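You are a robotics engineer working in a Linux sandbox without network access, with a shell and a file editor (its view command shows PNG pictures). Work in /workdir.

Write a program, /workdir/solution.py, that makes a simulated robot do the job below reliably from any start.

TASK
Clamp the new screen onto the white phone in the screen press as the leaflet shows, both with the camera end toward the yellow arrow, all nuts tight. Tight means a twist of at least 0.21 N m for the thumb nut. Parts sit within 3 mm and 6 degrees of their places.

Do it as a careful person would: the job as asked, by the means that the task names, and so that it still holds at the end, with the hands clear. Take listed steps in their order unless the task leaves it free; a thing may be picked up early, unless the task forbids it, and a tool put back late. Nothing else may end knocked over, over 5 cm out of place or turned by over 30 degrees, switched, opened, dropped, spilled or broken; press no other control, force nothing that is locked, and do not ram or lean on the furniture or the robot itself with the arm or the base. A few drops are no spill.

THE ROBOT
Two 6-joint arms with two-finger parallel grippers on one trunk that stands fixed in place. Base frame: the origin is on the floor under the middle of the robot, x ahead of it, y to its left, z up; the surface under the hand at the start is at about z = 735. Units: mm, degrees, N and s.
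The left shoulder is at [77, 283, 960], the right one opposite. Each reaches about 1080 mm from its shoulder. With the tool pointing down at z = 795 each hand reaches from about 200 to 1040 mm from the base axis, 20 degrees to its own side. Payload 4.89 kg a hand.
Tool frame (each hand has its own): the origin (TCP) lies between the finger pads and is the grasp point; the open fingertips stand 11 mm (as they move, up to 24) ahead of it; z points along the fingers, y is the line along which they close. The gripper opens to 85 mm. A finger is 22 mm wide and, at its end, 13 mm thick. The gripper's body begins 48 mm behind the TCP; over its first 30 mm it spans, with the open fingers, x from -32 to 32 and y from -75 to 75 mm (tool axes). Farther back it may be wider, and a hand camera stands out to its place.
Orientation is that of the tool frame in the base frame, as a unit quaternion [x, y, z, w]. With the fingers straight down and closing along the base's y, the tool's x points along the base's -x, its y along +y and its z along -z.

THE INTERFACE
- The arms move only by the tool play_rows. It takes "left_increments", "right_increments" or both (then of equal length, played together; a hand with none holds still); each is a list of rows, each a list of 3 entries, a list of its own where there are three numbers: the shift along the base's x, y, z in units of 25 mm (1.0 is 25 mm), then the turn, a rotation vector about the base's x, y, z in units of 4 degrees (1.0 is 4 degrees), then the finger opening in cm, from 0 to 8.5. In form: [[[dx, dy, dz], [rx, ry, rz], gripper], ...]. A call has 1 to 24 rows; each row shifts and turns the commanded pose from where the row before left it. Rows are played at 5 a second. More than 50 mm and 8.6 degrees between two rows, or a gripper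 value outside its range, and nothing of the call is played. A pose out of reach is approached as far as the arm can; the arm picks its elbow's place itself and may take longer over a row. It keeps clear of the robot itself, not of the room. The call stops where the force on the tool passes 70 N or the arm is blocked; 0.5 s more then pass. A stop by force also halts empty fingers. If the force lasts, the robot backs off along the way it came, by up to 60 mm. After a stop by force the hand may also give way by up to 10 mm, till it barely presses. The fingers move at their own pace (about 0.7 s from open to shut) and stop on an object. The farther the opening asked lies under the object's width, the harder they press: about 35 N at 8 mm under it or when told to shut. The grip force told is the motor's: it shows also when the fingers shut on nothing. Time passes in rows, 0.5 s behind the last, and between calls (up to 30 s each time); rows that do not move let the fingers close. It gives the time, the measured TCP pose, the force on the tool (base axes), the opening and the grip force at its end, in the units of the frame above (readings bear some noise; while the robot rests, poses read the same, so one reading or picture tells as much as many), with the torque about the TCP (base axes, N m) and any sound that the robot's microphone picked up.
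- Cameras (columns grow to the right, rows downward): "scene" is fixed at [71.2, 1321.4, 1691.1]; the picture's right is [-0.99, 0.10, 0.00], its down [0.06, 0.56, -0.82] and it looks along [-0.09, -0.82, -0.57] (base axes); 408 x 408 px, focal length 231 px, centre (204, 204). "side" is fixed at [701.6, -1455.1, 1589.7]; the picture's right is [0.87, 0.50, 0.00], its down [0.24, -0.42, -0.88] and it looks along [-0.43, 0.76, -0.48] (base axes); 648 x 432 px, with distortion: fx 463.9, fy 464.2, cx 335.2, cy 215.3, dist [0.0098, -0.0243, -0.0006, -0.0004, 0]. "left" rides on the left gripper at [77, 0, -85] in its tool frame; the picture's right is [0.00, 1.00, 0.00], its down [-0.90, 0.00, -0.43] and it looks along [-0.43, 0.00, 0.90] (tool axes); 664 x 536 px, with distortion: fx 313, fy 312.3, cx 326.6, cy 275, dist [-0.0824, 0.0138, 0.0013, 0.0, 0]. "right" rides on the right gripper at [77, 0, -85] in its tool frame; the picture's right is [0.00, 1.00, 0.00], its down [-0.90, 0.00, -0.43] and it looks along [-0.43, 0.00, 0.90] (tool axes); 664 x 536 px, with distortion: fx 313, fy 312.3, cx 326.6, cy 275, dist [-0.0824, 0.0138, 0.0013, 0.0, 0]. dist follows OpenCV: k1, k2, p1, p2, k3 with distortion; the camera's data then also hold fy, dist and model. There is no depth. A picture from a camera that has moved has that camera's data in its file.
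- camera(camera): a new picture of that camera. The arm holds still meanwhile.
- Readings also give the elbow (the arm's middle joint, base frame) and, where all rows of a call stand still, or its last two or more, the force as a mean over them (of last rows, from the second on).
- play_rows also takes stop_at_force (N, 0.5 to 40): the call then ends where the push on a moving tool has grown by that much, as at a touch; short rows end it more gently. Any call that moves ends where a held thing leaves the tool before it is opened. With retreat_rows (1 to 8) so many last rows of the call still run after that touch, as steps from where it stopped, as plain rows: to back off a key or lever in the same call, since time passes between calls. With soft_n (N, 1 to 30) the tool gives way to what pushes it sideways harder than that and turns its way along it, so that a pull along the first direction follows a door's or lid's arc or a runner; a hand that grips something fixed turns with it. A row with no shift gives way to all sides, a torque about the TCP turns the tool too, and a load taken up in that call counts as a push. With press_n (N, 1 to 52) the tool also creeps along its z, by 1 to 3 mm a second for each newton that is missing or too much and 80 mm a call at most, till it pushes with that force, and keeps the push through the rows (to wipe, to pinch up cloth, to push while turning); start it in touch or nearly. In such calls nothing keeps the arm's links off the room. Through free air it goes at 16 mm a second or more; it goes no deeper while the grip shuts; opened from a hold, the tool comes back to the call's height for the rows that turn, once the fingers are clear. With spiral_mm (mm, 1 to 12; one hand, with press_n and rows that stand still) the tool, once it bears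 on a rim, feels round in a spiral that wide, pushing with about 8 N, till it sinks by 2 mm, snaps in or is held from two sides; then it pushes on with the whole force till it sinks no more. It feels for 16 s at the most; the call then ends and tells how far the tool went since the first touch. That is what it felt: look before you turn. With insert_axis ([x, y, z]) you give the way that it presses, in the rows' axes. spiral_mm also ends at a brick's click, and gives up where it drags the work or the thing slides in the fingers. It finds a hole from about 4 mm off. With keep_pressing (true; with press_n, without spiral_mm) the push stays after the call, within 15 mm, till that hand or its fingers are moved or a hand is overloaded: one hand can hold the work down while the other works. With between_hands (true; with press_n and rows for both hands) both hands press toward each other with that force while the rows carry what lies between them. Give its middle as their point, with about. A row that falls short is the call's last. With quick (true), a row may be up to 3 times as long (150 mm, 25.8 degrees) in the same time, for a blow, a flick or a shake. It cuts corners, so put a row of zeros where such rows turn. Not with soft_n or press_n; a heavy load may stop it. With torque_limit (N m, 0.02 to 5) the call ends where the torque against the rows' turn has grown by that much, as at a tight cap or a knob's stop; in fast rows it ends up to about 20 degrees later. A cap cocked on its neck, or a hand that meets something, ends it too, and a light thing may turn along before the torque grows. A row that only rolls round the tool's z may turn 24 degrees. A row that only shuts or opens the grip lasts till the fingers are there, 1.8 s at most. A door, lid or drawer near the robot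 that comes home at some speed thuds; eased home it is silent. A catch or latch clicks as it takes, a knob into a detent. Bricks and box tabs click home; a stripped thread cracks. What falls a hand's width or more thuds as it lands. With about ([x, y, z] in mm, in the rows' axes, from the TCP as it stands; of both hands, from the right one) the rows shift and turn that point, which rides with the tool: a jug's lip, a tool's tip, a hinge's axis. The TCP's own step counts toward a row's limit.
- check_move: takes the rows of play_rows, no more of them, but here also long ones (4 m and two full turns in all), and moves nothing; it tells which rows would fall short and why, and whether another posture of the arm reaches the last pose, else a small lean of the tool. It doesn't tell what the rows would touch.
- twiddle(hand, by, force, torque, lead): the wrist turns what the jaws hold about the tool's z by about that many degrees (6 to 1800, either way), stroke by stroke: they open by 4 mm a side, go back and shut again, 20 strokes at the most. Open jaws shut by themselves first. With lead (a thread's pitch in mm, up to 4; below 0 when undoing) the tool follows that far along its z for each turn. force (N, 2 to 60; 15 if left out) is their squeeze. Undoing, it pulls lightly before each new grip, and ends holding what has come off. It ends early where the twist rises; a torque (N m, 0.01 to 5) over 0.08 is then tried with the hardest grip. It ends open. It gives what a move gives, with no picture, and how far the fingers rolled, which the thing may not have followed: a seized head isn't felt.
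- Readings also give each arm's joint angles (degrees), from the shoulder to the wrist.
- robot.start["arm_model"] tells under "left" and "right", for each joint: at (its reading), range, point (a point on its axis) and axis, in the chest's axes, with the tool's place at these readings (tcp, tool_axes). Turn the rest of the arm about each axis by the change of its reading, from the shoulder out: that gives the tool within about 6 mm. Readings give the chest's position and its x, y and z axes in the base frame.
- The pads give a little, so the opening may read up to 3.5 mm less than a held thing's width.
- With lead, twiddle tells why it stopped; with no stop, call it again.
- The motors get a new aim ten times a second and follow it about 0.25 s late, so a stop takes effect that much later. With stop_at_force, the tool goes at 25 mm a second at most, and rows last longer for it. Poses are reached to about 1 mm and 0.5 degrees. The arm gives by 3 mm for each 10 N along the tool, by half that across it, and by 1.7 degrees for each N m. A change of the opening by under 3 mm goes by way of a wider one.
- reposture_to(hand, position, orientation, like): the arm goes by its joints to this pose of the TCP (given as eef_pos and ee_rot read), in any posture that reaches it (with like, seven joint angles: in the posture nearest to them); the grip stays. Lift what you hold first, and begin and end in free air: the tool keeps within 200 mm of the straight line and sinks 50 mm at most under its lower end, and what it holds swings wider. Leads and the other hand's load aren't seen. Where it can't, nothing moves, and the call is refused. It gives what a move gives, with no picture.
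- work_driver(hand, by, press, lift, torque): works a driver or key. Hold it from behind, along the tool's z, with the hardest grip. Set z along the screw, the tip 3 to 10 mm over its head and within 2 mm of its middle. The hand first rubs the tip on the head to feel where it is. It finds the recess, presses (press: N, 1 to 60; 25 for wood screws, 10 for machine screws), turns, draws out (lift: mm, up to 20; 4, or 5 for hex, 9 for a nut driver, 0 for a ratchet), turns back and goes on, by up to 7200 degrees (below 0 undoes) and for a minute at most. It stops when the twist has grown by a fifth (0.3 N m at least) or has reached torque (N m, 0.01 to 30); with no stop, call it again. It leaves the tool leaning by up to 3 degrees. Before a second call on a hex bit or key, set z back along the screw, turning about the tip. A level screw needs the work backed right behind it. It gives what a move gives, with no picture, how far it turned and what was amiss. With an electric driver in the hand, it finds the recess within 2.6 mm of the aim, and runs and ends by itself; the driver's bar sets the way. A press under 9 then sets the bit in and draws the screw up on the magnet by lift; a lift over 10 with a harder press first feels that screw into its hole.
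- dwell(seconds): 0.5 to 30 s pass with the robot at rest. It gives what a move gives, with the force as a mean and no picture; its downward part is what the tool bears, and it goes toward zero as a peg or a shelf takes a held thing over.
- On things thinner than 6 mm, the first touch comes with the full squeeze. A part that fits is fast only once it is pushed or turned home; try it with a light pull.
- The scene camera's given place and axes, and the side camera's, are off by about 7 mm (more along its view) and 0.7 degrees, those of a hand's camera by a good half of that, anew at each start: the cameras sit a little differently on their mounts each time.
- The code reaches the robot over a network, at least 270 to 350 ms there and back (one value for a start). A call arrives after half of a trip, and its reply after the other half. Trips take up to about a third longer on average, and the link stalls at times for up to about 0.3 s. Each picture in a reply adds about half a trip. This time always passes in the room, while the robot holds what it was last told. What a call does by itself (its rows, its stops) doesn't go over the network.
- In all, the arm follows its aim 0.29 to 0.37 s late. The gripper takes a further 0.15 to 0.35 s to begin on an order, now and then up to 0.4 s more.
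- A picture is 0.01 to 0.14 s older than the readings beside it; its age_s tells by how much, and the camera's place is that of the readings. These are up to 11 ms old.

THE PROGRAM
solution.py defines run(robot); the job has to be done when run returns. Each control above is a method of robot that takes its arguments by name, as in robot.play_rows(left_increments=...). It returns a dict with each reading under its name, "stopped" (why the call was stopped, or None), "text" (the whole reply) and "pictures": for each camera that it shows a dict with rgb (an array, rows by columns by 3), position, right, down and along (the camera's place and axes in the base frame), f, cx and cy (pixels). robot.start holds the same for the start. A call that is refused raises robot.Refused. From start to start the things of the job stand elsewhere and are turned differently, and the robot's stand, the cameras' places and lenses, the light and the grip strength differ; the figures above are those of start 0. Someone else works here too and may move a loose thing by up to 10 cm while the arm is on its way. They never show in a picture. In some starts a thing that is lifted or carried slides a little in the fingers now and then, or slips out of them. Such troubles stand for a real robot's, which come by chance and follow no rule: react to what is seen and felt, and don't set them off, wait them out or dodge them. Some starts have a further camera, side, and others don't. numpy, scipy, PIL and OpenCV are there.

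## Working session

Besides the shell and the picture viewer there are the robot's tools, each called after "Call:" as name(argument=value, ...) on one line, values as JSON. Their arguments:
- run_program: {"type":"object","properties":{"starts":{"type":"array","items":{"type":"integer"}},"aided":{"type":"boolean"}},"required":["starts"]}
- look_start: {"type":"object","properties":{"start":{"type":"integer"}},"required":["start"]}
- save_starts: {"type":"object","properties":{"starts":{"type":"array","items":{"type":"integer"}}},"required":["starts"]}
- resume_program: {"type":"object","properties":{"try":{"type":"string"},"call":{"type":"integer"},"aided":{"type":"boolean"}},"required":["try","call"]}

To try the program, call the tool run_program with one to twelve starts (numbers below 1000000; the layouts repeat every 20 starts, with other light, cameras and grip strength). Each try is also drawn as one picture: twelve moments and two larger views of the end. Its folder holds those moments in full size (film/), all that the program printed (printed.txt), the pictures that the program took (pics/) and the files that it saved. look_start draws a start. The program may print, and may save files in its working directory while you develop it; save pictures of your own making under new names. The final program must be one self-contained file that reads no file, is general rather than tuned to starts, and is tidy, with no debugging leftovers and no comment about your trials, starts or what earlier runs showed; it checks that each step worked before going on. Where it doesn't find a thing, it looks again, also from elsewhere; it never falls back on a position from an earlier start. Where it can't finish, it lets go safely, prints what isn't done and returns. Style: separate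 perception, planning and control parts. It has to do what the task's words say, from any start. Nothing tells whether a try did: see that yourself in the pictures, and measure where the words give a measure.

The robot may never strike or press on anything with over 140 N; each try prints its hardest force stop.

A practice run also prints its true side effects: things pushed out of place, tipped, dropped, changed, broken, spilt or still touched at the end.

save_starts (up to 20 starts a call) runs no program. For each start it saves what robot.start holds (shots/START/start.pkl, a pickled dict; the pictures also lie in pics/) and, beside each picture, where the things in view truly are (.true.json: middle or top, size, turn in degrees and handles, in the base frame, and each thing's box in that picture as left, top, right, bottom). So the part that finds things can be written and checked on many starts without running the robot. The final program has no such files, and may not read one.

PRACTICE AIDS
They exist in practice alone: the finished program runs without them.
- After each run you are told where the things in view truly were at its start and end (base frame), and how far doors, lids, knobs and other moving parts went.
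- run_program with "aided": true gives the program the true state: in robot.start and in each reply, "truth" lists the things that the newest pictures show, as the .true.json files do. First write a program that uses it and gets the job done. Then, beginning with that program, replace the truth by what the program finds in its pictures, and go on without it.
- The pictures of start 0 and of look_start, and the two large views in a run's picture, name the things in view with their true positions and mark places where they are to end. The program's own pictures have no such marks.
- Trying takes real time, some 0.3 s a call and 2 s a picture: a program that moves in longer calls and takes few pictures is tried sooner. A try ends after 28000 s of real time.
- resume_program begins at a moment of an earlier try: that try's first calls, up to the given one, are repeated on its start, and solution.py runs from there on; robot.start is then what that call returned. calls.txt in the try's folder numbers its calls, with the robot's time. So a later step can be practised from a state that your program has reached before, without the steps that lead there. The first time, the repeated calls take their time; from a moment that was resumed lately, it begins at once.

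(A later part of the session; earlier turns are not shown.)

```bash
cd /workdir/dev; cat src/50_plan.py src/60_control.py
```

```text
# =============================================================================
# Planning: seats, viewpoints, grasps, pushes, free spots and paths
# =============================================================================

HOVER_HEIGHT = 122.0        # of the TCP over the mat; the empty hand clears the press there
CLUTTER_HEIGHT = 85.0       # allowed for whatever stands around the mat
PITCHES = (-15, 15, 30)     # a leaning tool reaches nearer to the trunk than an upright one


def seats():
    """The places of all parts in the press's frame, in the leaflet's order."""
    places = {BAR: [(36, 0, 90), (-36, 0, 90)], BUFFER: [(*stud, 0) for stud in STUDS]}
    places[NUT] = places[BUFFER]
    heights = np.cumsum([kind.height for kind in PARTS])
    return [Thing(kind, Pose.level(x, y, height, yaw))
            for kind, height in zip(PARTS, heights) for x, y, yaw in places.get(kind, [(0, 0, 0)])]


def alike_poses(thing):
    """All poses in which the thing would look and fit the same."""
    return [thing.pose.nudged([0, 0, 0, 0, 0, angle]) for angle in range(0, 360, thing.kind.symmetry)]


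def viewpoint(target, heading, pitch, distance):
    """The tool pose at which the clear part of the hand camera's picture is centred on a target."""
    axes = downward(heading, pitch)
    return Pose(axes, target - axes @ (distance * CLEAR_SIGHT + CAMERA_PLACE))


def survey_viewpoints(mat, round_number):
    """For each quarter of the mat a list of tool poses, the best first; later rounds look from elsewhere."""
    frame = Pose.level(*mat.p, wrap(mat.yaw, 180))
    shift = 25 * ((round_number + 1) % 3 - 1)
    return [[viewpoint(frame.apply([x + shift, y, 0]), heading + shift, pitch, 310)
             for pitch in (10, 0, -12, -24, 22) for heading in (0, 40, -40)]
            for x, y in [(-75, -125), (-75, 125), (110, 125), (110, -125)]]


def press_viewpoints(press):
    """Three lists of tool poses that look at the press from different sides."""
    return [[viewpoint(press.p + 10 * UP, heading + swing, pitch + lean, distance)
             for lean in (0, -12, 12) for swing in (0, 30, -30)]
            for heading, pitch, distance in [(-80, -20, 240), (0, 12, 220), (80, -20, 240)]]


class Terrain:
    """How high everything on the bench stands, less the thing that is to be moved."""

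    def __init__(self, bench, without=None):
        self.bench, self.grid = bench, bench.grid
        self.on_mat = self.grid.cover(MAT.body(bench.mat))
        self.heights = bench.level - MAT.height * ~self.on_mat
        for thing in bench.ribs() + bench.press_parts() + bench.stack() + bench.loose:
            if not (without and thing.kind is without.kind and coincide(thing, without)):
                cells = self.grid.cover(thing.body(0.8))
                tops = np.minimum(thing.top_at(self.grid.points[cells]), thing.body()[:, 2].max())
                if without and thing in bench.loose and bench.lies_on(without, thing):
                    tops = np.clip(without.top_at(self.grid.points[cells]) - without.kind.height, tops - 2, tops)
                self.heights[cells] = np.maximum(self.heights[cells], tops)
        clutter = cv2.dilate(bench.clutter.astype(np.uint8), self.grid.disc(6))
        self.depth_in_clutter = self.grid.step * cv2.distanceTransform(clutter, cv2.DIST_L2, 3)

    def room_under(self, points):
        return (points[:, 2] - lookup(self.grid.cells(points), self.heights)).min()

    def intrusion(self, points):
        """How far points reach in among the things around the mat, whose heights are not known."""
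        low = points[points[:, 2] < self.bench.level + CLUTTER_HEIGHT]
        return min(lookup(self.grid.cells(low), self.depth_in_clutter).max(initial=0), 25.0)

    def share_on_unexplained(self, points):
        strange = lookup(self.grid.cells(points[points[:, 2] < self.bench.level + 15]), self.bench.unexplained)
        return strange.sum() / max(len(strange), 1)

    def highest_near(self, point, radius):
        near = np.linalg.norm(self.grid.points[..., :2] - point[:2], axis=-1) < radius
        return self.heights[near].max(initial=self.bench.level + CLUTTER_HEIGHT * self.bench.clutter[near].any())

    def resting_pose(self, thing):
        """The thing's pose without the slight slant, or the slight gap under it, that measuring leaves."""
        pose = thing.pose if thing.pose.tilt > 2.5 else thing.pose.levelled()
        cells = self.grid.cover(thing.body())
        underside = Thing(thing.kind, pose).top_at(self.grid.points[cells]) - thing.kind.height
        gap = (underside - self.heights[cells]).min(initial=np.inf)
        return pose.raised(-gap) if 0 < gap < 3 else pose

    def clears_hand(self, pose, kind):
        """Whether the hand behind the fingertips, holding a part and then letting go, touches nothing."""
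        hand = swept_by_hand(kind.width, kind.width + 9)
        return self.room_under(pose.advanced(tip_reach(kind.width)).apply(hand[hand[:, 2] < -12])) > 0

    def crowding(self):
        """From 0 to 1, how unfit each cell is for a thing to lie on: taken, or too near the trunk."""
        bench, (x, y, _) = self.bench, np.moveaxis(self.grid.points, -1, 0)
        taken = 1.0 * ((self.heights > bench.level + 1) | bench.unexplained | ~self.on_mat)
        for rib in bench.ribs():
            taken[self.grid.cover(rib.body(1))] *= 0.5
        return np.maximum(taken, np.clip((np.maximum(280, 180 + 0.6 * np.abs(y)) - x) / 100, 0, 1))


class Approach:
    """One way to put the fingertips down beside a thing. `top` is an upright tool frame where they pass the
    height of its top face; the tool leans by `pitch` about their lower corner. They go down at `opening`
    and then close to `width`; depths are those of the closed fingertips."""

    def __init__(self, thing, top, pitch, width, opening):
        self.thing, self.top, self.width, self.opening = thing, top, width, opening
        self.lean = Pose(turn([0, pitch, 0])) @ Pose(p=(8 * np.sign(pitch), 0, -tip_reach(width)))
        self.swing = (tip_reach(width) - tip_reach(opening)) * np.cos(np.radians(pitch))
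        self.cost = 0.1 * abs(pitch)
        self.way = np.zeros(3)      # of the fingers once they are down

    def at_depth(self, depth):
        return self.top.advanced(depth) @ self.lean

    def depth_at(self, tool):
        return (self.top.inverse() @ tool @ self.lean.inverse()).p[2]

    def hand_at(self, depth):
        return self.at_depth(depth).advanced(tip_reach(self.width)).apply(swept_by_hand(self.width, self.opening))

    def sink(self, wanted, terrain):
        """Settle on the depth, as near to the wanted one as there is room for, and count the risks."""
        shares = np.linspace(0, 1, int(np.linalg.norm(self.way) / 10) + 1)
        hand = np.vstack([self.hand_at(wanted) + share * self.way for share in shares])
        self.depth = wanted + min(0.0, terrain.room_under(hand) - 0.3)
        self.holds = self.depth > min(0.5 * self.thing.kind.height, 4.5)
        self.pose, self.standoff = self.at_depth(self.depth), self.at_depth(-6)
        rise = max(terrain.bench.level + HOVER_HEIGHT, self.thing.pose.p[2] + 60) - self.pose.p[2]
        self.hover = self.pose.advanced(rise / self.pose.R[2, 2])
        self.failures = terrain.bench.failures_at(self.thing)
        repeats = sum(np.linalg.norm(self.pose.p - tried.p) < 7 and abs(wrap(self.pose.yaw - tried.yaw, 180)) < 20
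                      for tried in self.failures)
        self.cost += (15 * max(0.0, 0.85 - self.thing.quality) + 4 * repeats + 12 * terrain.share_on_unexplained(hand)
                      + (0.25 + 0.75 * len(self.failures)) * terrain.intrusion(hand))

    def course(self):
        """The poses that follow the hover, and one a little beyond them toward the trunk, as a margin."""
        return (self.standoff.at_height(self.hover.p[2]), self.pose.shifted((-8, 0, -8)), self.pose.shifted(self.way))


class Grasp(Approach):
    """Taking a thing from above, with the tool turned by `angle`, shifted along the thing by `offset`,
    rolled against it by `roll`, and with the open fingers `gap` away from its sides."""

    GAP_COSTS = {6.0: 0.0, 4.0: 1.5, 2.5: 4.0, 1.5: 10.0}

    def __init__(self, thing, face, terrain, angle, offset, roll, pitch, gap):
        kind, self.face = thing.kind, face
        middle = face.nudged([offset, 0, -kind.height / 2, roll, 0, 0])
        lower_edge = kind.height / 2 - kind.width / 2 * np.sin(np.radians(abs(roll)))
        top = middle.nudged([0, 0, lower_edge, 0, 0, angle]) @ Pose(POINTING_DOWN)
        super().__init__(thing, top, pitch, kind.width, kind.width + 2 * gap)
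        self.sink(max(kind.height - 0.5, 3.5), terrain)
        self.suits_press = not pitch and abs(offset) <= (12 if kind in LAYERS else 36)     # clear of the studs
        self.cost += (10 * (1 - min(self.depth, kind.height) / kind.height) + self.GAP_COSTS[gap]
                      + 0.1 * abs(offset) + 0.3 * abs(roll) + 5 * len(self.failures))

    def held(self):
        """The thing as it will sit in the tool's frame."""
        return Thing(self.thing.kind, self.pose.inverse() @ self.face)


class Push(Approach):
    """Shoving a thing along `way` with the shut fingers, which reach `depth` below `height` behind it."""

    def __init__(self, thing, terrain, way, height, depth, heading, pitch):
        body, ahead = thing.body(), way / np.linalg.norm(way)
        super().__init__(thing, Pose(downward(heading), (*body.mean(0)[:2], height)), pitch, 0.0, 0.0)
        hand = self.hand_at(depth)
        overlap = (hand[hand[:, 2] < body[:, 2].max() + 2] @ ahead).max() - (body @ ahead).min()
        self.top, self.way = self.top.shifted(-(overlap + 4) * ahead), way + 4 * ahead
        self.sink(depth, terrain)


def grasps_of(thing, bench, awkward=False):
    """The grasps of a thing that leave its neighbours alone; if asked for, also leaning and far-out ones."""
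    terrain, kind = Terrain(bench, thing), thing.kind
    face, slant = terrain.resting_pose(thing), np.degrees(np.arcsin(thing.pose.R[2, 1]))
    rolls = [0.0] + (np.clip([-slant / 2, -slant], -15, 15).tolist() if kind in LAYERS and abs(slant) > 2.5 else [])
    near, far = ([0], [0]) if kind.is_round else (range(-36, 37, 4), range(-48, 49, 8))
    stances = set(itertools.product(near, rolls, [0]))
    if awkward:
        stances.update(itertools.product(far, [0], PITCHES))
        stances.update(itertools.product(far, rolls + [-12, -6, 6, 12] * (not kind.is_round), [0]))
    grasps = []
    for angle, stance in itertools.product(range(0, 360, min(kind.symmetry, 180)), sorted(stances)):
        options = [Grasp(thing, face, terrain, angle, *stance, gap) for gap in Grasp.GAP_COSTS]
        grasps += sorted((grasp for grasp in options if grasp.holds), key=lambda grasp: grasp.cost)[:1]
    return grasps


def pushes_along(way, thing, terrain, height, depth):
    bearing = np.degrees(np.arctan2(way[1], way[0]))
    pushes = [Push(thing, terrain, way, height, depth, bearing + angle, pitch)
              for angle in (0, 90, 180, 270) for pitch in (0, *PITCHES)]
    return [push for push in pushes if push.holds]


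def pushes_of(thing, bench):
    """The shoves that slide a clearly seen thing over the mat, the cheaper the more room it has afterward."""
    kind, terrain, pushes = thing.kind, Terrain(bench, thing), []
    face = Thing(kind, terrain.resting_pose(thing))
    for angle, distance in itertools.product(range(0, 360, 45 if kind.is_round else 90), (35, 60)):
        ahead = turn([0, 0, thing.pose.yaw + angle])[:, 0]
        way, corners = distance * ahead, thing.body()
        if thing.quality > 0.8 and within(MAT.body(bench.mat)[:4, :2], thing.pose.p + way) > 30:
            passed = terrain.crowding[bench.grid.cover(np.vstack([corners, corners + way]))].mean()
            around = terrain.crowding[bench.grid.cover(thing.body(15) + way)].mean()
            rear = thing.pose.p + ahead * ((corners - thing.pose.p) @ ahead).min()
            for push in pushes_along(way, thing, terrain, face.top_at(rear), max(kind.height - 1, 3.5)):
                push.cost += 6 + 15 * (passed + around)
                pushes.append(push)
    return pushes


def topplings_of(thing, bench):
    """The shoves at its highest part that tip a fallen thing upright: a nut onto its collar."""
    axis = thing.pose.R[:, 2] * [1, 1, 0]
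    top, terrain = thing.body()[:, 2].max(), Terrain(bench)
    return [push for side in ((-1,) if thing.kind is NUT else (-1, 1))
            for push in pushes_along(24 * side * axis / np.linalg.norm(axis), thing, terrain, top, 7.0)]


def laid_flat(held):
    """A held thing's pose in the tool frame once it is let go and its sideways slant has fallen flat."""
    normal = held.pose.R[:, 2]
    roll = np.arctan2(normal[1], -normal[2])
    middle = held.pose.advanced(-held.kind.height / 2).p + held.kind.width / 2 * abs(np.sin(roll)) * UP
    return Pose(turn([-np.degrees(roll), 0, 0]) @ held.pose.R, middle).advanced(held.kind.height / 2)


def tool_poses_for(held, place):
    """The tool poses that put a held thing in a place."""
    return [pose @ laid_flat(held).inverse() for pose in alike_poses(place)]


def cheapest(options, arm):
    """Of options (added cost, approach, seat or None) the best approach that the arm can make, with its seat."""
    def is_refused(pose):
        return any(np.linalg.norm(pose.p - other.p) < 12 and abs(wrap(pose.yaw - other.yaw)) < 20
                   and np.linalg.norm(pose.R[:, 2] - other.R[:, 2]) < 0.07 for other in refused)

    def gets_to(seat, grasp):
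        return any(arm.reaches(goal) and arm.reaches(goal.raised(70)) for goal in tool_poses_for(grasp.held(), seat))

    refused = []
    for _, plan, seat in sorted(options, key=lambda option: option[0] + option[1].cost + arm.effort(option[1].hover)):
        if not is_refused(plan.pose) and arm.reaches(plan.pose) and (seat is None or gets_to(seat, plan)):
            if arm.way_to(plan.hover, *plan.course()):
                return plan, seat
            refused.append(plan.pose)
    return None, None


def uppermost(thing, bench):
    """The thing itself, or what lies on top of it."""
    things = [thing]
    for _ in range(3):
        things = [upper for lower in things for upper in bench.covers(lower) or [lower]]
    return things


def obstacles_to(kind, bench):
    """What might be moved so that a part of the kind can be taken, each with the cost of that detour."""
    def strange_area_around(thing):
        return bench.unexplained[bench.grid.cover(thing.body(20))].sum()

    def crowds(other):
        return max(part.overlap(other, 25)[0] for part in parts)

    parts = bench.of_kind(kind)
    if parts:
        neighbours = sorted(filter(crowds, bench.loose), key=crowds, reverse=True)
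        ranked = [(8, part) for part in parts] + list(zip(itertools.count(14), neighbours))
    else:
        layers = sorted((thing for thing in bench.loose if thing.kind in LAYERS), key=strange_area_around, reverse=True)
        ranked = list(zip(itertools.count(8, 8), layers))
    return {upper: detour for detour, thing in ranked[::-1] for upper in uppermost(thing, bench)}


def next_move(seat, arm, bench, moved):
    """The best grasp of a part for the seat, and that seat; else a way to shift the part or something in
    its way, and None. `moved` lists the kinds that were shifted for this seat already."""
    parts = bench.of_kind(seat.kind)
    options = [(0, grasp, seat) for part in parts if not bench.covers(part)
               for grasp in grasps_of(part, bench) if grasp.suits_press]
    easy = cheapest([option for option in options if option[1].cost < 9], arm)
    if easy[0]:
        return easy
    options = [option for option in options if option[1].cost >= 9]
    for thing, detour in obstacles_to(seat.kind, bench).items():
        repeats = moved.count(thing.kind)
        if repeats < thing.kind.count + 2 * bool(parts):
            plans = grasps_of(thing, bench, awkward=True) + pushes_of(thing, bench)
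            options += [(detour + 3 * repeats, plan, None) for plan in plans]
    options += [(0, push, None) for thing in bench.fallen for push in topplings_of(thing, bench)]
    return cheapest(options, arm)


def free_spots(kind, origin, terrain):
    """Places on the mat with room for a thing and the fingers, away from where it lay; best first."""
    bench, grid = terrain.bench, terrain.grid
    crowding = np.maximum(terrain.crowding, grid.cover(kind.body(origin, 5)))
    way = np.linalg.norm(grid.points[..., :2] - (origin.p[:2] + bench.mat.p[:2]) / 2, axis=-1)
    window, spots = Grid(grid.frame, (180, 180), grid.step), []
    for yaw in range(0, 180, 45 if kind.is_round else 15):
        frame = grid.frame.nudged([0, 0, 0, 0, 0, yaw])
        fingers = frame.apply(lifted(rounded_box(40, kind.width + 50, 0), 0))
        cost = cv2.filter2D(crowding, -1, window.cover(kind.body(frame, 6)) + 0.3 * window.cover(fingers)) + 0.1 * way
        best = np.unravel_index(cost.argmin(), cost.shape)
        spots.append((cost[best], Pose(frame.R, (*grid.points[best][:2], bench.level + kind.height))))
    return [pose for _, pose in sorted(spots, key=lambda pair: pair[0])]


def carrying_path(straight, hang, terrain):
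    """A straight path raised in one arch over all that stands near it; `hang` is the load's reach below the TCP."""
    heights = np.array([terrain.highest_near(pose.p, 95) + hang + 10 for pose in straight])
    heights[[0, -1]] = np.maximum(heights[[0, -1]], [straight[0].p[2], straight[-1].p[2]])
    heights = np.minimum(np.maximum.accumulate(heights), np.maximum.accumulate(heights[::-1])[::-1])
    for k in range(len(heights) - 2, 0, -1):
        heights[k] = max(heights[k], heights[k + 1] - 15)
    return [pose.at_height(height) for pose, height in zip(straight, heights)]


# =============================================================================
# Control: one arm
# =============================================================================

class Setback(Exception):
    """A step did not work as planned."""


class Chain:
    """Kinematics of one arm, to judge reach and to unwind the wrist the right way round."""

    def __init__(self, model, chest):
        self.rest = np.array(model["at"], float)
        self.limits = np.array(model["range"], float)
        self.axes = np.array(model["axis"], float) @ chest.R.T
        self.points = chest.apply(model["point"])
        self.tool = chest @ Pose(np.array(model["tool_axes"]).T, model["tcp"])
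        self.moving = self.limits[:, 1] > self.limits[:, 0]

    def forward(self, joints):
        """The tool's pose and its Jacobian (mm and degrees for each degree)."""
        link, axes, points = Pose(), [], []
        for axis, point, angle in zip(self.axes, self.points, joints - self.rest):
            axes.append(link.R @ axis)
            points.append(link.apply(point))
            rotation = turn(axis * angle)
            link = link @ Pose(rotation, point - rotation @ point)
        tool = link @ self.tool
        return tool, np.c_[np.radians(np.cross(axes, tool.p - np.array(points))), axes].T

    def solve(self, goal, margin=4.0):
        """Joint angles for the goal in the starting posture, or None if it is out of reach."""
        joints = self.rest.copy()
        joints[-1] += self.axes[-1, 2] * wrap(goal.yaw - self.tool.yaw)
        for _ in range(40):
            tool, jacobian = self.forward(joints)
            miss = np.r_[goal.p - tool.p, turn_vector(goal.R @ tool.R.T)]
            if np.abs(miss).max() < 0.5:
                joints[-1] = wrap(joints[-1])
                room = np.minimum(joints - self.limits[:, 0], self.limits[:, 1] - joints)
                return joints if room[self.moving].min() > margin else None
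            step = np.linalg.solve(jacobian.T @ jacobian + 0.01 * np.eye(len(joints)), jacobian.T @ miss)
            joints = joints + step / max(1.0, np.abs(step).max() / 15)
        return None

    def spin(self, joints_from, joints_to):
        """The turn about the vertical that the first and the last joint make together."""
        change = joints_to - joints_from
        return change[0] * self.axes[0, 2] + change[-1] * self.axes[-1, 2]


class Arm:
    """Moves one hand and keeps track of its commanded pose and of what it holds."""

    ROWS_PER_CALL = 24
    LOAD_LOST = "left the tool"

    def __init__(self, robot, side):
        self.robot, self.side = robot, side
        start = robot.start
        self.read(start)
        self.aim = self.pose
        self.asked_opening = min(self.opening, FULL_OPENING)
        self.held = None        # posed in the tool frame
        chest = Pose(np.array(start["chest axes"]).T, start["chest position"])
        self.chain = Chain(start["arm_model"][side], chest)
        self.mount = Mount(start["pictures"][side], self.pose)

    def read(self, reply):
        side = self.side
        self.reply = reply
        self.pose = Pose(Rotation.from_quat(reply[side + "_ee_rot"]).as_matrix(), reply[side + "_eef_pos"])
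        self.force = np.array(reply[side + "_contact_force"], float)
        self.opening = float(reply[side + "_grip_width"])
        self.squeeze = float(reply[side + "_gripper_force"])
        self.joints = np.array(reply[side + "_joint angles"], float)

    def view_of(self, picture):
        return View(picture, self.pose, self.opening, self.mount)

    def look(self):
        reply = self.robot.camera(camera=self.side)
        return self.view_of(reply["pictures"][self.side])

    def load(self):
        """The held thing in the base frame."""
        return Thing(self.held.kind, self.pose @ self.held.pose)

    def grips(self, kind):
        return self.opening > self.asked_opening + 3 and -4 < self.opening - kind.width < 3

    def reaches(self, pose):
        return self.chain.solve(pose) is not None

    def is_near(self, pose):
        return np.linalg.norm((pose.p - self.aim.p)[:2]) < 25 and abs(wrap(pose.yaw - self.aim.yaw)) < 25

    def effort(self, pose):
        """A cost for a pose that is far away or winds the wrist up."""
        outward = pose.p - self.chain.points[0]
        wrist = wrap(pose.heading - np.degrees(np.arctan2(outward[1], outward[0])))
        return (wrist / 120) ** 2 + np.linalg.norm(pose.p - self.aim.p) / 500 - 1.5 * self.is_near(pose)

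    def waypoints(self, goals, step=40.0, angle=8.0):
        """Poses along straight lines through the goals, with the wrist turning the way it can."""
        poses, joints = [self.aim], self.joints
        for goal in goals:
            start = poses[-1]
            spin = wrap(goal.yaw - start.yaw)
            solved = self.chain.solve(goal, margin=-10)
            if solved is not None:
                spin += 360 * round((self.chain.spin(joints, solved) - spin) / 360)
                joints = solved
            lean = turn_vector(turn(-spin * UP) @ goal.R @ start.R.T)
            count = np.ceil(max(np.linalg.norm(goal.p - start.p) / step, (abs(spin) + np.linalg.norm(lean)) / angle, 1))
            poses += [Pose(turn(share * spin * UP) @ turn(share * lean) @ start.R, start.p + share * (goal.p - start.p))
                      for share in np.arange(1, count + 1) / count]
        return poses

    def rows(self, poses):
        return [[((b.p - a.p) / 25).tolist(), (turn_vector(b.R @ a.R.T) / 4).tolist(), self.asked_opening / 10]
                for a, b in zip(poses, poses[1:])]

    def can_follow(self, *goals):
        """Whether the robot itself finds the way through the goals in reach and clear of its body."""
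        rows = self.rows(self.waypoints(goals, 150, 45))[:self.ROWS_PER_CALL]
        return not any("fall short" in key for key in self.robot.check_move(**{self.side + "_increments": rows}))

    def play(self, poses, **options):
        """Pass through the poses, one a row; tells whether all rows ran."""
        rows = self.rows(poses)
        for first in range(0, len(rows), self.ROWS_PER_CALL):
            chunk = {self.side + "_increments": rows[first:first + self.ROWS_PER_CALL]}
            self.read(self.robot.play_rows(**chunk, **options))
            reason = self.reply["stopped"] or ""
            self.aim = self.pose if reason else poses[-1]
            if self.held and (self.LOAD_LOST in reason or not self.grips(self.held.kind)):
                kind, self.held, self.aim = self.held.kind, None, self.pose
                raise Setback(f"the {kind.name} slipped out of the fingers")
            if reason:
                return False
        return True

    def move(self, *goals, step=40.0):
        """Go through the goals in free air, `step` mm a row."""
        poses = self.waypoints(goals, step)
        for _ in range(3):
            if self.play(poses + poses[-1:]):
                distance, angle = self.aim.gap_to(self.pose)
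                if distance < 10 and angle < 4:
                    return self.trim()
                poses = [self.aim] * 3
            elif self.LOAD_LOST in self.reply["stopped"]:       # late word of a slip; the hand is free
                poses = self.waypoints(goals, step)
            else:
                raise Setback(f"the {self.side} arm was stopped: {self.reply['stopped']}")
        self.aim = self.pose
        raise Setback(f"the {self.side} arm fell short of its goal")

    def trim(self):
        """Take half of the motors' standing error into the aim, so that the next move makes it good."""
        if np.linalg.norm(self.force) < 2.5:
            half_turn = turn(turn_vector(self.aim.R.T @ self.pose.R) / 2)
            self.aim = Pose(self.aim.R @ half_turn, (self.aim.p + self.pose.p) / 2)

    def way_to(self, goal, *onward):
        """The corners of a way to the goal that keeps to the higher of its two ends, or else of the straight
        one; None if the arm can follow neither, and go on from there as given."""
        height = max(self.aim.p[2], goal.p[2])
        ways = [self.aim.at_height(height), goal.at_height(height), goal], [goal]
        return next((way for way in ways if self.can_follow(*way, *onward)), None)

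    def travel(self, goal):
        """Go to a pose in free air; tells whether there was a way."""
        way = self.way_to(goal)
        if way:
            self.move(*way)
        return bool(way)

    def settle(self, goal, tolerance=0.45):
        """Come to rest at the goal as exactly as the motors allow; the height may be off twice as far."""
        for _ in range(6):
            if np.linalg.norm((self.pose.p - goal.p) * [1, 1, 0.5]) < tolerance and goal.gap_to(self.pose)[1] < 0.8:
                return
            self.move(goal, step=10)
        if goal.gap_to(self.pose)[0] > 3.5:
            raise Setback(f"the {self.side} arm does not come to its goal")

    def feel(self, goal, force, step=2.0, expected_within=0.0):
        """Go slowly toward the goal until something is touched; tells whether it was. A jolt of the arm feels
        like a touch too, so it takes two stops in one place, or one as near to the goal as was expected."""
        for _ in range(5):
            before = self.pose
            touched = not self.play(self.waypoints([goal], step), stop_at_force=force)
            self.trim()
            if not touched or before.gap_to(self.pose)[0] < 1 or goal.gap_to(self.pose)[0] < expected_within:
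                break
        return touched

    def feel_for_hole(self):
        self.play([self.aim] * 5, press_n=10, spiral_mm=3)
        self.aim = self.pose

    def grip(self, opening):
        self.asked_opening = opening
        self.play([self.aim] * 4)

    def twiddle(self, angle, torque):
        """Turn a nut down its thread; gives how far the fingers rolled and the twist at which they stopped, or 0."""
        reply = self.robot.twiddle(hand=self.side, by=angle, lead=THREAD_PITCH, torque=torque)
        self.read(reply)
        self.aim, self.held = self.pose, None
        self.asked_opening = min(self.opening, FULL_OPENING)
        rolled, reason = abs(float(reply["fingers rolled"])), reply["stopped"] or ""
        slipped_at = re.search(r"at about ([\d.]+) N m", reason)
        if slipped_at:
            return rolled, float(slipped_at[1])
        if "twist" in reason:
            return rolled, torque
        if reason or rolled < 1:
            raise Setback(f"the thumb nut could not be turned: {reason}")
        return rolled, 0.0
```

```bash
cd /workdir/dev; cat src/70_job.py; cat dbg.py resume.py exp4.py
```

```text
# =============================================================================
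# Control: looking, handling and the job itself
# =============================================================================

TABLE_HEIGHT = 735.0        # a first guess; the press's measured height replaces it
HIGH = 1070.0               # a height of the TCP that clears all on the table
FALL_HEIGHTS = (28.0, 42.0, 56.0, 70.0)


def locate_mat(robot, arms):
    """The mat's rough pose from the first pictures; if they do not show it, the hands look around."""
    pictures = robot.start["pictures"]
    views = [View(pictures["scene"])] + [arm.view_of(pictures[arm.side]) for arm in arms]
    for arm, heading in itertools.product(arms, (0, 60, -60, 0)):
        mat = find_mat(views, TABLE_HEIGHT + MAT.height)
        if mat:
            return mat
        arm.move(Pose(downward(heading), arm.aim.p))
        views.append(arm.look())
    raise Setback("the mat with the press is not to be seen")


def park(arm):
    """Take an arm up and out to its own side, so far that its shoulder turns away from the mat too."""
    side = np.sign(arm.chain.points[0, 1])
    raised = Pose(downward(0), (np.clip(arm.aim.p[0], 450, 600), arm.aim.p[1], max(arm.aim.p[2], 890)))
    arm.move(raised, raised.at_height(HIGH), Pose(raised.R, (480, 600 * side, HIGH)),
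             Pose(downward(90 * side), (100, 880 * side, HIGH)))


class Scout:
    """Takes the hand's camera around and keeps the bench up to date."""

    def __init__(self, arm, bench):
        self.arm, self.bench, self.rounds = arm, bench, 0

    def look_from(self, choices):
        """A view from the first reachable pose of each list."""
        views = [self.arm.look() for poses in choices if any(map(self.arm.travel, filter(self.arm.reaches, poses)))]
        return views or [self.arm.look()]

    def survey(self, heights=()):
        """Look the whole mat over, and the press from three sides."""
        bench, mount = self.bench, self.arm.mount
        self.arm.asked_opening = FULL_OPENING
        for _ in range(4):
            views = self.look_from(survey_viewpoints(bench.mat, self.rounds))
            self.rounds += 1
            if not bench.find_press(views):
                bench.lay_mat(find_mat(views, bench.level) or bench.mat)
                continue
            views += self.look_from(press_viewpoints(bench.press))
            if bench.measure_press(views) if mount.calibrated else bench.calibrate(mount, views):
                bench.measure_mat(views)
                bench.loose, bench.fallen = [thing for thing in bench.loose if thing.quality > 0.8], []
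                bench.update(views, heights)
                return
        raise Setback("the press is not to be seen")

    def glance(self):
        """Bring what the camera sees from here up to date."""
        view, bench = self.arm.look(), self.bench
        if share_in_sight(Thing(PRESS, bench.press), view) > 0.7 and not bench.measure_press([view]):
            raise Setback("the press is not where it was")
        bench.update([view])

    def check_seat(self, seat):
        """Look down on a seat; gives the part in it."""
        view = self.arm.look()
        part = self.bench.placed(seat).body(0.5)
        seen = self.bench.measure_press([view], [part]) and self.bench.seen_in(seat, [view])
        if not seen:
            raise Setback(f"the {seat.kind.name} is not seen in its place")
        return seen


class Handler:
    """What the hand does with the parts."""

    def __init__(self, arm, bench):
        self.arm, self.bench = arm, bench

    def hover(self, plan):
        self.arm.asked_opening = max(plan.opening, 30.0)
        if not self.arm.travel(plan.hover):
            raise Setback(f"the arm finds no way to the {plan.thing.kind.name}")

    def rise(self):
        """Straight up, slowly at first, until the hand clears the press."""
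        arm, height = self.arm, self.bench.level + HOVER_HEIGHT
        if arm.aim.p[2] < height + 20:
            steps = [arm.aim.raised(6), arm.aim.raised(12), arm.aim.raised(24)]
            arm.move(*steps, arm.aim.at_height(max(height, arm.aim.p[2] + 45)))

    def reach_down(self, plan):
        """Put the fingers down beside the thing; where they cannot go deep, feel for what it lies on."""
        arm, name, shallow = self.arm, plan.thing.kind.name, plan.depth < 3.6
        if arm.asked_opening != plan.opening:
            arm.grip(plan.opening)
        arm.move(plan.standoff.at_height(arm.aim.p[2]))
        if arm.feel(plan.standoff, 5, step=4):
            raise Setback(f"the hand met something on its way down to the {name}")
        arm.settle(plan.standoff, 0.7)
        if arm.feel(plan.at_depth(plan.depth + shallow * (plan.swing + 1.5)), 4):
            if plan.depth_at(arm.pose) - plan.swing < min(0.4 * plan.depth, plan.depth - 2):
                raise Setback(f"the fingers did not get down beside the {name}")
            bite = 1.0 if shallow and plan.swing else -0.2
            arm.move(arm.pose.shifted((bite - plan.swing) * plan.top.R[:, 2]))
        elif abs(plan.depth_at(arm.pose) - plan.depth) > 0.8:
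            arm.move(plan.pose)

    def pick(self, grasp):
        arm, kind = self.arm, grasp.thing.kind
        self.bench.failures.append((grasp.thing, grasp.pose))      # until it has worked
        self.reach_down(grasp)
        arm.grip(kind.width - 9)
        if not arm.grips(kind):
            arm.grip(grasp.opening)
            raise Setback(f"the fingers did not close on the {kind.name}")
        arm.held = grasp.held()
        arm.held.pose.p = (arm.pose.inverse() @ grasp.face).p * [1, 0, 1]
        if arm.feel(grasp.pose.raised(10), 12, step=4):
            arm.held = None
            arm.grip(grasp.opening)
            raise Setback(f"the {kind.name} does not come up")
        self.bench.loose.remove(grasp.thing)
        self.bench.failures.pop()

    def shove(self, push):
        """Push a thing along the mat, or over; it stops at whatever resists."""
        arm, thing = self.arm, push.thing
        self.bench.failures.append((thing, push.pose))      # counts for as long as the thing lies there
        self.reach_down(push)
        start = arm.aim
        arm.feel(start.shifted(push.way), 12, step=4)
        thing.pose, self.bench.fallen = thing.pose.shifted(0.9 * (arm.aim.p - start.p)), []
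        arm.move(arm.aim.shifted(-3 * push.way / np.linalg.norm(push.way)))
        self.rise()
        arm.grip(FULL_OPENING)

    def carry(self, goals, rise, terrain):
        """Take the held thing to at least `rise` above the best of the tool poses; gives that pose."""
        arm = self.arm
        for goal in sorted(goals, key=arm.effort):
            above = goal.raised(rise)
            if arm.reaches(goal) and arm.reaches(above):
                hang = max(pose.p[2] - arm.held.kind.body(pose @ arm.held.pose)[:, 2].min() for pose in (arm.aim, goal))
                hang = max(hang, tip_reach(arm.opening)) + 0.05 * arm.held.kind.length      # a long part may droop
                path = carrying_path(arm.waypoints([above], 35), hang, terrain)
                if arm.can_follow(*path[::4], goal):
                    arm.move(*path)
                    return goal
        return None

    def release(self):
        arm = self.arm
        width, arm.held = arm.held.kind.width, None
        arm.grip(width + 9)
        self.rise()

    def lay_down(self, height):
        """Lower the held thing onto whatever is below it, expected with the TCP at `height`, and let go."""
        arm = self.arm
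        if not arm.feel(arm.aim.at_height(height + 12), 4, step=4):
            arm.feel(arm.aim.at_height(height - 4), 4)
        self.bench.loose.append(Thing(arm.held.kind, arm.load().pose, MIN_QUALITY))
        self.release()

    def set_aside(self, origin, rise=18.0):
        """Lay the held thing down on a free spot of the mat, away from `origin`."""
        held, terrain = self.arm.held, Terrain(self.bench)
        for spot in free_spots(held.kind, origin, terrain):
            places = [Thing(held.kind, spot), Thing(held.kind, spot.nudged(HALF_TURN))]
            goals = [goal for place in places for goal in tool_poses_for(held, place)]
            goal = self.carry([goal for goal in goals if terrain.clears_hand(goal, held.kind)], rise, terrain)
            if goal:
                return self.lay_down(goal.p[2])
        raise Setback(f"there is no room to lay the {held.kind.name} down")

    def measure_load(self, view):
        """The held part as a view shows it."""
        kind, expected = self.arm.held.kind, self.arm.load().pose
        spread = (4, 1, 1, 1, 2, 3) if kind.is_round else (5, 1.5, 4, 4, 5, 2)
        seen = fit_pose(kind, expected, [view], spread, WIDE[1:])
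        if seen.quality < 0.7:
            seen = clearest([seen, fit_pose(kind, expected, [view], LOOSE, (16, 11) + WIDE)])
        return seen

    def aim_at(self, seat):
        """Measure the held part and the press in one picture; gives the tool pose that seats the part."""
        arm, bench, kind = self.arm, self.bench, seat.kind
        view = arm.look()
        seen = self.measure_load(view)
        if seen.quality < 0.55:
            raise Setback(f"the {kind.name} is not seen in the fingers")
        arm.held = Thing(kind, arm.pose.inverse() @ seen.pose)
        if not bench.measure_press([view], [seen.body(1)]):
            raise Setback("the press is not where it was")
        goal = min(tool_poses_for(arm.held, bench.placed(seat)), key=lambda pose: pose.gap_to(arm.pose)[1])
        if goal.tilt < 2:
            goal = Pose(downward(goal.heading), goal.p)
            goal = goal.shifted(bench.placed(seat).pose.p - goal.apply(laid_flat(arm.held).p))
        if not Terrain(bench).clears_hand(goal, kind):
            raise Setback(f"the {kind.name} sits too far askew in the fingers")
        return goal

    def catches_on_guides(self, height):
        """Lower a layer by `height` to between the guides; tells whether one of them tipped it in the fingers."""
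        arm = self.arm
        arm.feel(arm.aim.raised(-height), 10)
        seen = self.measure_load(arm.look())
        return abs(turn_vector(arm.load().pose.R.T @ seen.pose.R)[1]) > 2.5

    def push_home(self, goal, enough):
        """Lower the held part until at most `enough` is left, or as far as it goes; gives what is left."""
        self.arm.feel(self.arm.aim.at_height(goal.p[2] - 2.5), 10, expected_within=enough + 2.5)
        return self.arm.pose.p[2] - goal.p[2]

    def insert(self, seat):
        """Bring the held part into its seat, a nut onto its thread; the fingers keep hold of it."""
        arm, bench, kind = self.arm, self.bench, seat.kind
        bottom = seat.pose.p[2] - kind.height
        entry = (GUIDE.height if kind in LAYERS else STUD.height) - bottom + 2
        if not self.carry(tool_poses_for(arm.held, bench.placed(seat)), STUD.height - bottom + 7, Terrain(bench)):
            raise Setback(f"the arm cannot bring the {kind.name} to its place")
        goal = self.aim_at(seat)
        for attempt in range(4):
            if kind in LAYERS or attempt or goal.tilt > 2 or np.linalg.norm((goal.p - arm.pose.p)[:2]) > 4:
                arm.move(goal.at_height(max(arm.aim.p[2], goal.p[2] + entry + 2)), goal.raised(entry + 2), step=15)
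                goal = self.aim_at(seat)
            arm.settle(goal.raised(entry))
            if not (kind is SCREEN and self.catches_on_guides(entry - 6)):
                fingertips = goal.apply([(x, 0, tip_reach(kind.width)) for x in (-11, 11)])[:, 2].min()
                home = THREAD_ENTRY if kind is NUT else max(0.0, bench.press.p[2] + bottom - fingertips)
                left = self.push_home(goal, home + 1.5)
                if attempt and left > max(home + 2.5, entry - 6):
                    arm.feel_for_hole()
                    left = self.push_home(goal, home + 1.5)
                if left < home + 2.5:
                    return
            arm.move(arm.aim.at_height(goal.p[2] + entry + 2), step=6)
        raise Setback(f"the {kind.name} does not go into its place")

    def screw(self, depth, torque):
        """Turn the nut between the fingers down by `depth`, or until it resists with the torque,
        and rise from it. Gives the angle turned and the twist that was reached."""
        wanted, turned, twists = 360 * depth / THREAD_PITCH, 0.0, [0.0]
        while wanted - turned > 20 and max(twists) < torque and np.count_nonzero(twists) < 3:
            rolled, twist = self.arm.twiddle(min(wanted - turned, 1800), torque)
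            turned += rolled
            twists.append(twist)
        self.rise()
        return turned, max(twists)


class Job:
    """The leaflet's steps in their order, each checked and, if need be, tried again."""

    ATTEMPTS = 8
    SNUG, ENOUGH, TIGHT = 0.08, 0.23, 0.3       # N m
    STAYED_PUT = 45.0       # the fingers may roll that far on a nut that is tight already

    def __init__(self, robot, arm, bench):
        self.robot, self.arm, self.bench = robot, arm, bench
        self.scout, self.hand = Scout(arm, bench), Handler(arm, bench)
        self.seats = seats()

    def run(self):
        for seat in self.seats:
            self.persist(self.fit_nut if seat.kind is NUT else self.fit_part, seat)
        self.tighten_nuts()

    def left_undone(self):
        empty = [seat for seat in self.seats if seat not in self.bench.mounted]
        return [f"fit the {seat.kind.name}" for seat in empty] + ["tighten the nuts"]

    def persist(self, step, seat):
        """Do a step; after a setback, take stock and begin it anew."""
        for attempt in range(self.ATTEMPTS):
            try:
                if attempt:
                    self.take_stock(seat)
                return step(seat)
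            except (Setback, self.robot.Refused) as setback:
                print(f"Setback with the {seat.kind.name}: {setback}")
        raise Setback(f"no success with the {seat.kind.name} in {self.ATTEMPTS} attempts")

    def get_clear(self):
        """Empty the hand and take it up from the bench."""
        arm = self.arm
        if arm.squeeze > 8 and not arm.held:
            arm.grip(min(arm.opening + 9, FULL_OPENING))
        self.hand.rise()
        if arm.held:
            self.hand.set_aside(self.bench.press, rise=CLUTTER_HEIGHT)

    def take_stock(self, seat):
        """Get clear and look everything over; the part may have dropped into its seat, or anywhere."""
        bench = self.bench
        self.get_clear()
        self.scout.survey(FALL_HEIGHTS)
        if seat not in bench.mounted and bench.seen_in(seat, bench.views):
            bench.mount(seat)

    def fetch(self, seat):
        """Take the part for a seat in hand, first moving whatever is in its way."""
        bench, moved, surveyed, looked = self.bench, [], False, False
        for _ in range(24):
            if not bench.of_kind(seat.kind) and not surveyed:
                self.scout.survey()
                surveyed = True
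                if seat.kind.is_round and not bench.of_kind(seat.kind):
                    bench.find_fallen(seat.kind)
            plan, leads_to_seat = next_move(bench.placed(seat), self.arm, bench, moved)
            if plan is None:
                break
            if not (looked and self.arm.is_near(plan.hover)):
                self.hand.hover(plan)
            elif isinstance(plan, Push):
                self.hand.shove(plan)
                moved, surveyed = moved + [plan.thing.kind], False
            else:
                self.hand.pick(plan)
                if leads_to_seat:
                    return
                self.hand.set_aside(plan.thing.pose)
                moved, surveyed = moved + [plan.thing.kind], False
            self.scout.glance()
            looked = True
        raise Setback("it is not to be found within reach")

    def fit_part(self, seat):
        if seat not in self.bench.mounted:
            self.fetch(seat)
            self.hand.insert(seat)
            self.hand.release()
            self.scout.check_seat(seat)
            self.bench.mount(seat)

    def fit_nut(self, seat):
        """Run a nut down until it nearly bears; any farther, it would lever up the bar's other end."""
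        if seat not in self.bench.mounted:
            self.fetch(seat)
            self.hand.insert(seat)
            self.hand.screw(THREAD_ENTRY - 0.4, self.SNUG)
        else:
            self.hand.hover(self.grasp_on(self.bench.placed(seat)))
        for _ in range(3):
            nut = self.scout.check_seat(seat)
            self.bench.mount(seat)
            height = nut.pose.p[2] - self.bench.placed(seat).pose.p[2]
            if height < 2.2:
                return
            self.turn_nut(nut, min(height, THREAD_ENTRY) - 1, self.SNUG)
        raise Setback("it does not run down its thread")

    def grasp_on(self, nut):
        grasps = grasps_of(Thing(NUT, nut.pose.levelled()), self.bench)
        grasp, _ = cheapest([(0, grasp, None) for grasp in grasps], self.arm)
        if grasp is None:
            raise Setback("the fingers have no room beside it")
        return grasp

    def turn_nut(self, nut, depth, torque):
        self.hand.reach_down(self.grasp_on(nut))
        return self.hand.screw(depth, torque)

    def tighten(self, seat):
        """Turn a mounted nut tight; gives the angle that took."""
        self.hand.hover(self.grasp_on(self.bench.placed(seat)))
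        turned, twist = self.turn_nut(self.scout.check_seat(seat), 4.0, self.TIGHT)
        if twist < self.ENOUGH:
            raise Setback(f"it does not draw tight, but turns at {twist:.2f} N m")
        return turned

    def tighten_nuts(self):
        """Go round crosswise until no nut gives any more, since each one eases its neighbours."""
        nuts = [seat for seat in self.seats if seat.kind is NUT]
        for _ in range(5):
            if max([self.persist(self.tighten, seat) for seat in nuts]) < self.STAYED_PUT:
                return
        raise Setback("the nuts keep giving")

    def withdraw(self):
        """Leave the bench with empty hands."""
        try:
            self.get_clear()
        except Setback:
            if self.arm.held:
                self.hand.lay_down(self.bench.level + 10)
        park(self.arm)


def run(robot):
    job = None
    try:
        arms = [Arm(robot, "right"), Arm(robot, "left")]
        bench = Bench(locate_mat(robot, arms))
        working, idle = arms[::-1] if bench.mat.p[1] > 0 else arms
        job = Job(robot, working, bench)
        park(idle)
        job.run()
        print("The screen is clamped onto the phone and all four nuts are tight.")
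    except (Setback, robot.Refused) as setback:
        print(f"Stopped: {setback}. Not done: {', '.join(job.left_undone()) if job else 'the whole job'}.")
    try:
        if job:
            job.withdraw()
    except (Setback, robot.Refused) as setback:
        print(f"The hand could not be drawn back: {setback}.")

import pickle,time,traceback,re
np.set_printoptions(precision=2,suppress=True,linewidth=170)
_log=open('log.txt','w');_n=[0];_calls=[0];_J=[None]
def ps(p): return f"({p.p[0]:.1f},{p.p[1]:.1f},{p.p[2]:.1f}) y{p.yaw:.1f} t{p.tilt:.1f}"
def log(*a): print(*a,file=_log,flush=True)
def _extra(a): return [l for l in a.reply['text'].split('\n') if not l.startswith(('left','right','chest','clock','stopped'))] or ''
def st(a,tag): log(f"  [{tag}] #{_calls[0]} t={a.reply['clock']} {ps(a.pose)} F{a.force} w={a.opening} g={a.reply[a.side+'_gripper_force']}", (a.reply['stopped'] or '')[:60 if 'changed by' in (a.reply['stopped'] or '') else 300], _extra(a))
class _R:
    def __init__(s,r): s._r=r;s.start=r.start;s.Refused=r.Refused
    def __getattr__(s,k):
        f=getattr(s._r,k)
        def g(**kw):
            _calls[0]+=1;o=f(**kw)
            if k=='camera':
                _n[0]+=1;a=_J[0].arm;b=_J[0].bench
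                pickle.dump({**a.reply,**o,'mount':a.mount.values,'press':(b.press.R,b.press.p) if b and b.press else None,'held':(a.held.kind.name,a.held.pose.R,a.held.pose.p) if a.held else None},open(f'v{_n[0]:03d}.pkl','wb'))
            if k!='check_move' and k!='camera' and any('sound' in x or 'hear' in x for x in o): log('    SOUND',_calls[0],[(x,o[x]) for x in o if 'sound' in x or 'hear' in x])
            if k=='check_move' and any('fall short' in x for x in o): log('    check_move:',o['text'][:110].replace('\n',' '))
            return o
        return g
def _wrap(cls,name,after=None,before=None):
    f=getattr(cls,name)
    def g(s,*a,**k):
        if before: before(s,*a,**k)
        r=f(s,*a,**k)
        if after: after(s,r,*a,**k)
        return r
    setattr(cls,name,g)
def _things(b): return '; '.join(f'{t.kind.name[:6]} {ps(t.pose)} q{t.quality:.2f}' for t in b.loose)
_wrap(Job,'__init__',lambda s,r,*a:_J.__setitem__(0,s))
_wrap(Job,'persist',before=lambda s,step,seat:log(f'== {step.__name__} {seat.kind.name} #{_calls[0]} t={s.arm.reply["clock"]}'))
_wrap(Job,'take_stock',before=lambda s,seat:st(s.arm,'TAKE STOCK'))
_wrap(Scout,'survey',lambda s,r,*a:log(f'  survey {s.arm.side} pic{_n[0]} press {ps(s.bench.press)} mount {s.arm.mount.values-s.arm.mount.nominal} unexpl {int(s.bench.unexplained.sum()*2.25)}\n     ',_things(s.bench)))
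_wrap(Scout,'check_seat',lambda s,r,seat:log(f'  seat pic{_n[0]} q{r.quality:.2f} {ps(s.bench.placed(seat).pose.inverse()@r.pose)}'))
_wrap(Handler,'hover',lambda s,r,g:log(f'  hover pic{_n[0]+1} {g.thing.kind.name} {ps(g.thing.pose)} h{g.pose.heading:.0f} tilt{g.pose.tilt:.0f} {type(g).__name__} c{g.cost:.1f}'))
_wrap(Handler,'reach_down',lambda s,r,g:st(s.arm,f'down dz={(g.pose.inverse()@s.arm.pose).p}'),lambda s,g:log(f'  {type(g).__name__} {g.thing.kind.name} {ps(g.thing.pose)} q{g.thing.quality:.2f} h{g.pose.heading:.0f} {g.held().pose.p if isinstance(g,Grasp) else g.way} tilt{g.pose.tilt:.0f} open{g.opening:.0f} depth{g.depth:.1f} cost{g.cost:.1f}'))
_wrap(Handler,'pick',lambda s,r,g:st(s.arm,'picked'))
_wrap(Handler,'set_aside',lambda s,r,o,**k:log('  set aside',ps(s.bench.loose[-1].pose)))
_h=[None]
_wrap(Handler,'aim_at',lambda s,r,seat:log(f'  aim pic{_n[0]} held {s.arm.held.pose.p} d{(_h[0].inverse()@s.arm.held.pose).p}{turn_vector((_h[0].inverse()@s.arm.held.pose).R)} q{_q[-2:]} dpress {s.bench.press.p-_h[1].p}'),lambda s,seat:_h.__setitem__(slice(None),[s.arm.held.pose,s.bench.press]))
_wrap(Handler,'push_home',lambda s,r,g,e:st(s.arm,f'pushed {s.arm.pose.p-g.p}'))
_wrap(Arm,'feel',lambda s,r,g,f,**k:r and st(s,f'  touch{f} left {s.pose.p[2]-g.p[2]:.1f}'))
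_wrap(Arm,'feel_for_hole',lambda s,r:st(s,'spiral'))
_wrap(Arm,'twiddle',lambda s,r,by,k:st(s,f'twiddle {by:.0f} {k} T{s.reply[s.side+"_torque"]}'))
_wrap(Arm,'settle',lambda s,r,g,*a:(_calls[0]-_c0[0]>3 or np.linalg.norm(s.pose.p-g.p)>1) and log(f'    settle n={_calls[0]-_c0[0]} {s.pose.p-g.p}'),lambda s,g,*a:_c0.__setitem__(0,_calls[0]));_c0=[0]
_wrap(Arm,'trim',before=lambda s:s.aim.gap_to(s.pose)[0]>3.5 and log(f'    off #{_calls[0]} {s.pose.p-s.aim.p} F{s.force}'))
_wrap(Handler,'shove',lambda s,r,g:st(s.arm,'shoved'))
_wrap(Handler,'catches_on_guides',lambda s,r,h:st(s.arm,f'guides pic{_n[0]} caught={r} q{_q[-2:]} {turn_vector(s.arm.load().pose.R.T@_L[0].pose.R)}'));_L=[None]
_wrap(Handler,'measure_load',lambda s,r,v:_L.__setitem__(0,r))
_wrap(Bench,'find_fallen',lambda s,r,k:log('  fallen',[f'{ps(t.pose)} q{t.quality:.2f}' for t in s.fallen]))
_wrap(Scout,'glance',lambda s,r:log(f'    glance pic{_n[0]} n={len(s.bench.loose)}'))
_q=[];_fp=fit_pose
def fit_pose(*a,**k):
    r=_fp(*a,**k);_q.append(round(float(r.quality),2));del _q[:-4];return r
_si=Setback.__init__
def _sinit(s,m): _si(s,m);log(f'!! SETBACK #{_calls[0]} pic{_n[0]} q{_q}',m)
Setback.__init__=_sinit
_run=run
def run(robot):
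    try:_run(_R(robot))
    except Exception: log(traceback.format_exc());raise
    log('END',_calls[0],_n[0],_J[0].arm.reply['clock'])

_MODEL={'left': {'at': [8.4, 8.91, 0.0, 93.32, 102.25, 89.98, 8.43], 'range': [[-170.0, 170.0], [-95.0, 112.0], [0.0, 0.0], [2.0, 164.0], [-66.0, 273.0], [-170.0, 170.0], [-175.0, 175.0]], 'point': [[60.0, 420.0, 0.0], [39.8, 283.5, 0.0], [39.8, 283.5, 0.0], [124.1, 403.5, 419.9], [503.1, 347.5, 336.8], [484.6, 221.9, 336.8], [583.5, 207.2, 236.8]], 'axis': [[0.0, 0.0, -1.0], [0.1461, 0.9893, 0.0], [0.0, 0.0, 0.0], [0.1461, 0.9893, 0.0], [-0.1461, -0.9893, 0.0], [0.9893, -0.1461, 0.0003], [-0.0002, 0.0003, 1.0]], 'slides': [False, False, False, False, False, False, False], 'tcp': [583.6, 207.2, 94.8], 'tool_axes': [[-1.0, -0.0006, -0.0002], [-0.0006, 1.0, -0.0003], [0.0002, -0.0003, -1.0]]}, 'right': {'at': [-3.97, 6.69, 0.0, 104.1, 110.8, 90.01, -3.99], 'range': [[-170.0, 170.0], [-95.0, 112.0], [0.0, 0.0], [2.0, 164.0], [-66.0, 273.0], [-170.0, 170.0], [-175.0, 175.0]], 'point': [[60.0, -420.0, 0.0], [69.6, -282.3, 0.0], [69.6, -282.3, 0.0], [109.9, -416.4, 422.1], [475.5, -441.8, 282.9], [484.3, -315.1, 282.9], [584.0, -322.1, 182.9]], 'axis': [[0.0, 0.0, 1.0], [0.0692, 0.9976, 0.0], [0.0, 0.0, 0.0], [0.0692, 0.9976, 0.0], [-0.0692, -0.9976, 0.0], [-0.9976, 0.0692, -0.0001], [0.0001, -0.0001, -1.0]], 'slides': [False, False, False, False, False, False, False], 'tcp': [584.1, -322.1, 40.9], 'tool_axes': [[-1.0, -0.0004, -0.0001], [-0.0004, 1.0, -0.0001], [0.0001, -0.0001, -1.0]]}}
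_run2=run
def run(robot):
    s=robot.start
    if 'scene' not in s.get('pictures',{}) or 'arm_model' not in s:
        s=dict(s);s.update(robot.dwell(seconds=0.5));s['pictures']={}
        for c in ('scene','left','right'): s['pictures'].update(robot.camera(camera=c)['pictures'])
        s.setdefault('arm_model',_MODEL)
        class W:
            start=s;Refused=robot.Refused
            def __getattr__(self,k): return getattr(robot,k)
        return _run2(W())
    _run2(robot)

_rng=np.random.default_rng();_drop=[None];_T=[None]
_TN={BED:'red rubber bed',PHONE:'white phone body',SCREEN:'new screen',PAD:'yellow rubber pad',PLATE:'pressure plate',BAR:'cross bar',BUFFER:'rubber buffer',NUT:'thumb nut'}
_mv=Arm.move;_ins=Handler.insert
def _insert(s,seat):
    _drop[0]=seat if seat in _todo else None
    return _ins(s,seat)
def _move(s,*goals,**k):
    if _drop[0] and s.held and len(goals)>3:
        seat=_drop[0];_drop[0]=None;_todo.remove(seat);kind=s.held.kind
        poses=s.waypoints(goals);poses=poses+poses[-1:]*2;rows=s.rows(poses)[:24];n=max(1,len(rows)-2-int(_rng.integers(2,7)))
        for r in rows[n:]: r[2]=(kind.width+8)/10
        s.read(s.robot.play_rows(**{s.side+'_increments':rows}));s.aim=s.pose;s.held=None;s.asked_opening=kind.width+8
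        s.robot.dwell(seconds=0.5);_T[0]=kind;log('DROP',kind.name,n,len(rows));raise Setback('dropped on purpose')
    return _mv(s,*goals,**k)
Arm.move=_move;Handler.insert=_insert
_lk=Arm.look;_seen={}
def _look(s):
    reply=s.robot.camera(camera=s.side)
    for t in reply.get('truth',[]):
        if _T[0] and t['name']==_TN[_T[0]]: _seen[tuple(t['centre'])]=t
    return s.view_of(reply['pictures'][s.side])
Arm.look=_look
_ts=Job.take_stock
def _take(s,seat):
    _seen.clear()
    try:_ts(s,seat)
    finally:
        for t in _seen.values():
            c=s.bench.press.inverse().apply(t['centre'])
            if seat.kind.count==1 or t['tilt']>20 or t['foot_top_z'][0]>745: log('TRUTH',_n[0],t['name'],c.round(),'yaw',round(wrap(t['yaw']+90-s.bench.press.yaw)),'tilt',t['tilt'],t['foot_top_z'],'| seen:',[(s.bench.press.inverse().apply(u.pose.p).round().tolist(),round(u.pose.tilt),round(u.quality,2)) for u in s.bench.of_kind(seat.kind)][:4],seat in s.bench.mounted)
Job.take_stock=_take
def _jobrun(job):
    global _todo
    S=job.seats;job.seats=S[:8]+[S[11]];_todo=S[:6]+[S[7],S[11]];job.ATTEMPTS=5
    arm=job.arm;sg=1 if arm.side=='right' else -1
    job.scout.survey()
    for x,y in (227,254),(205,250),(227,290),(200,200):
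        log('CORNER',x,y*sg,[int(bool(arm.reaches(p) and arm.way_to(p.raised(100),p))) for p in [Pose(downward(h),(x,y*sg,760)) for h in (0,60,-60,120,-120)]])
    for seat in job.seats:
        try: job.persist(job.fit_nut if seat.kind is NUT else job.fit_part,seat)
        except Setback:
            log('FAILED',seat.kind.name)
            if seat.kind is not BUFFER: raise
Job.run=_jobrun
```

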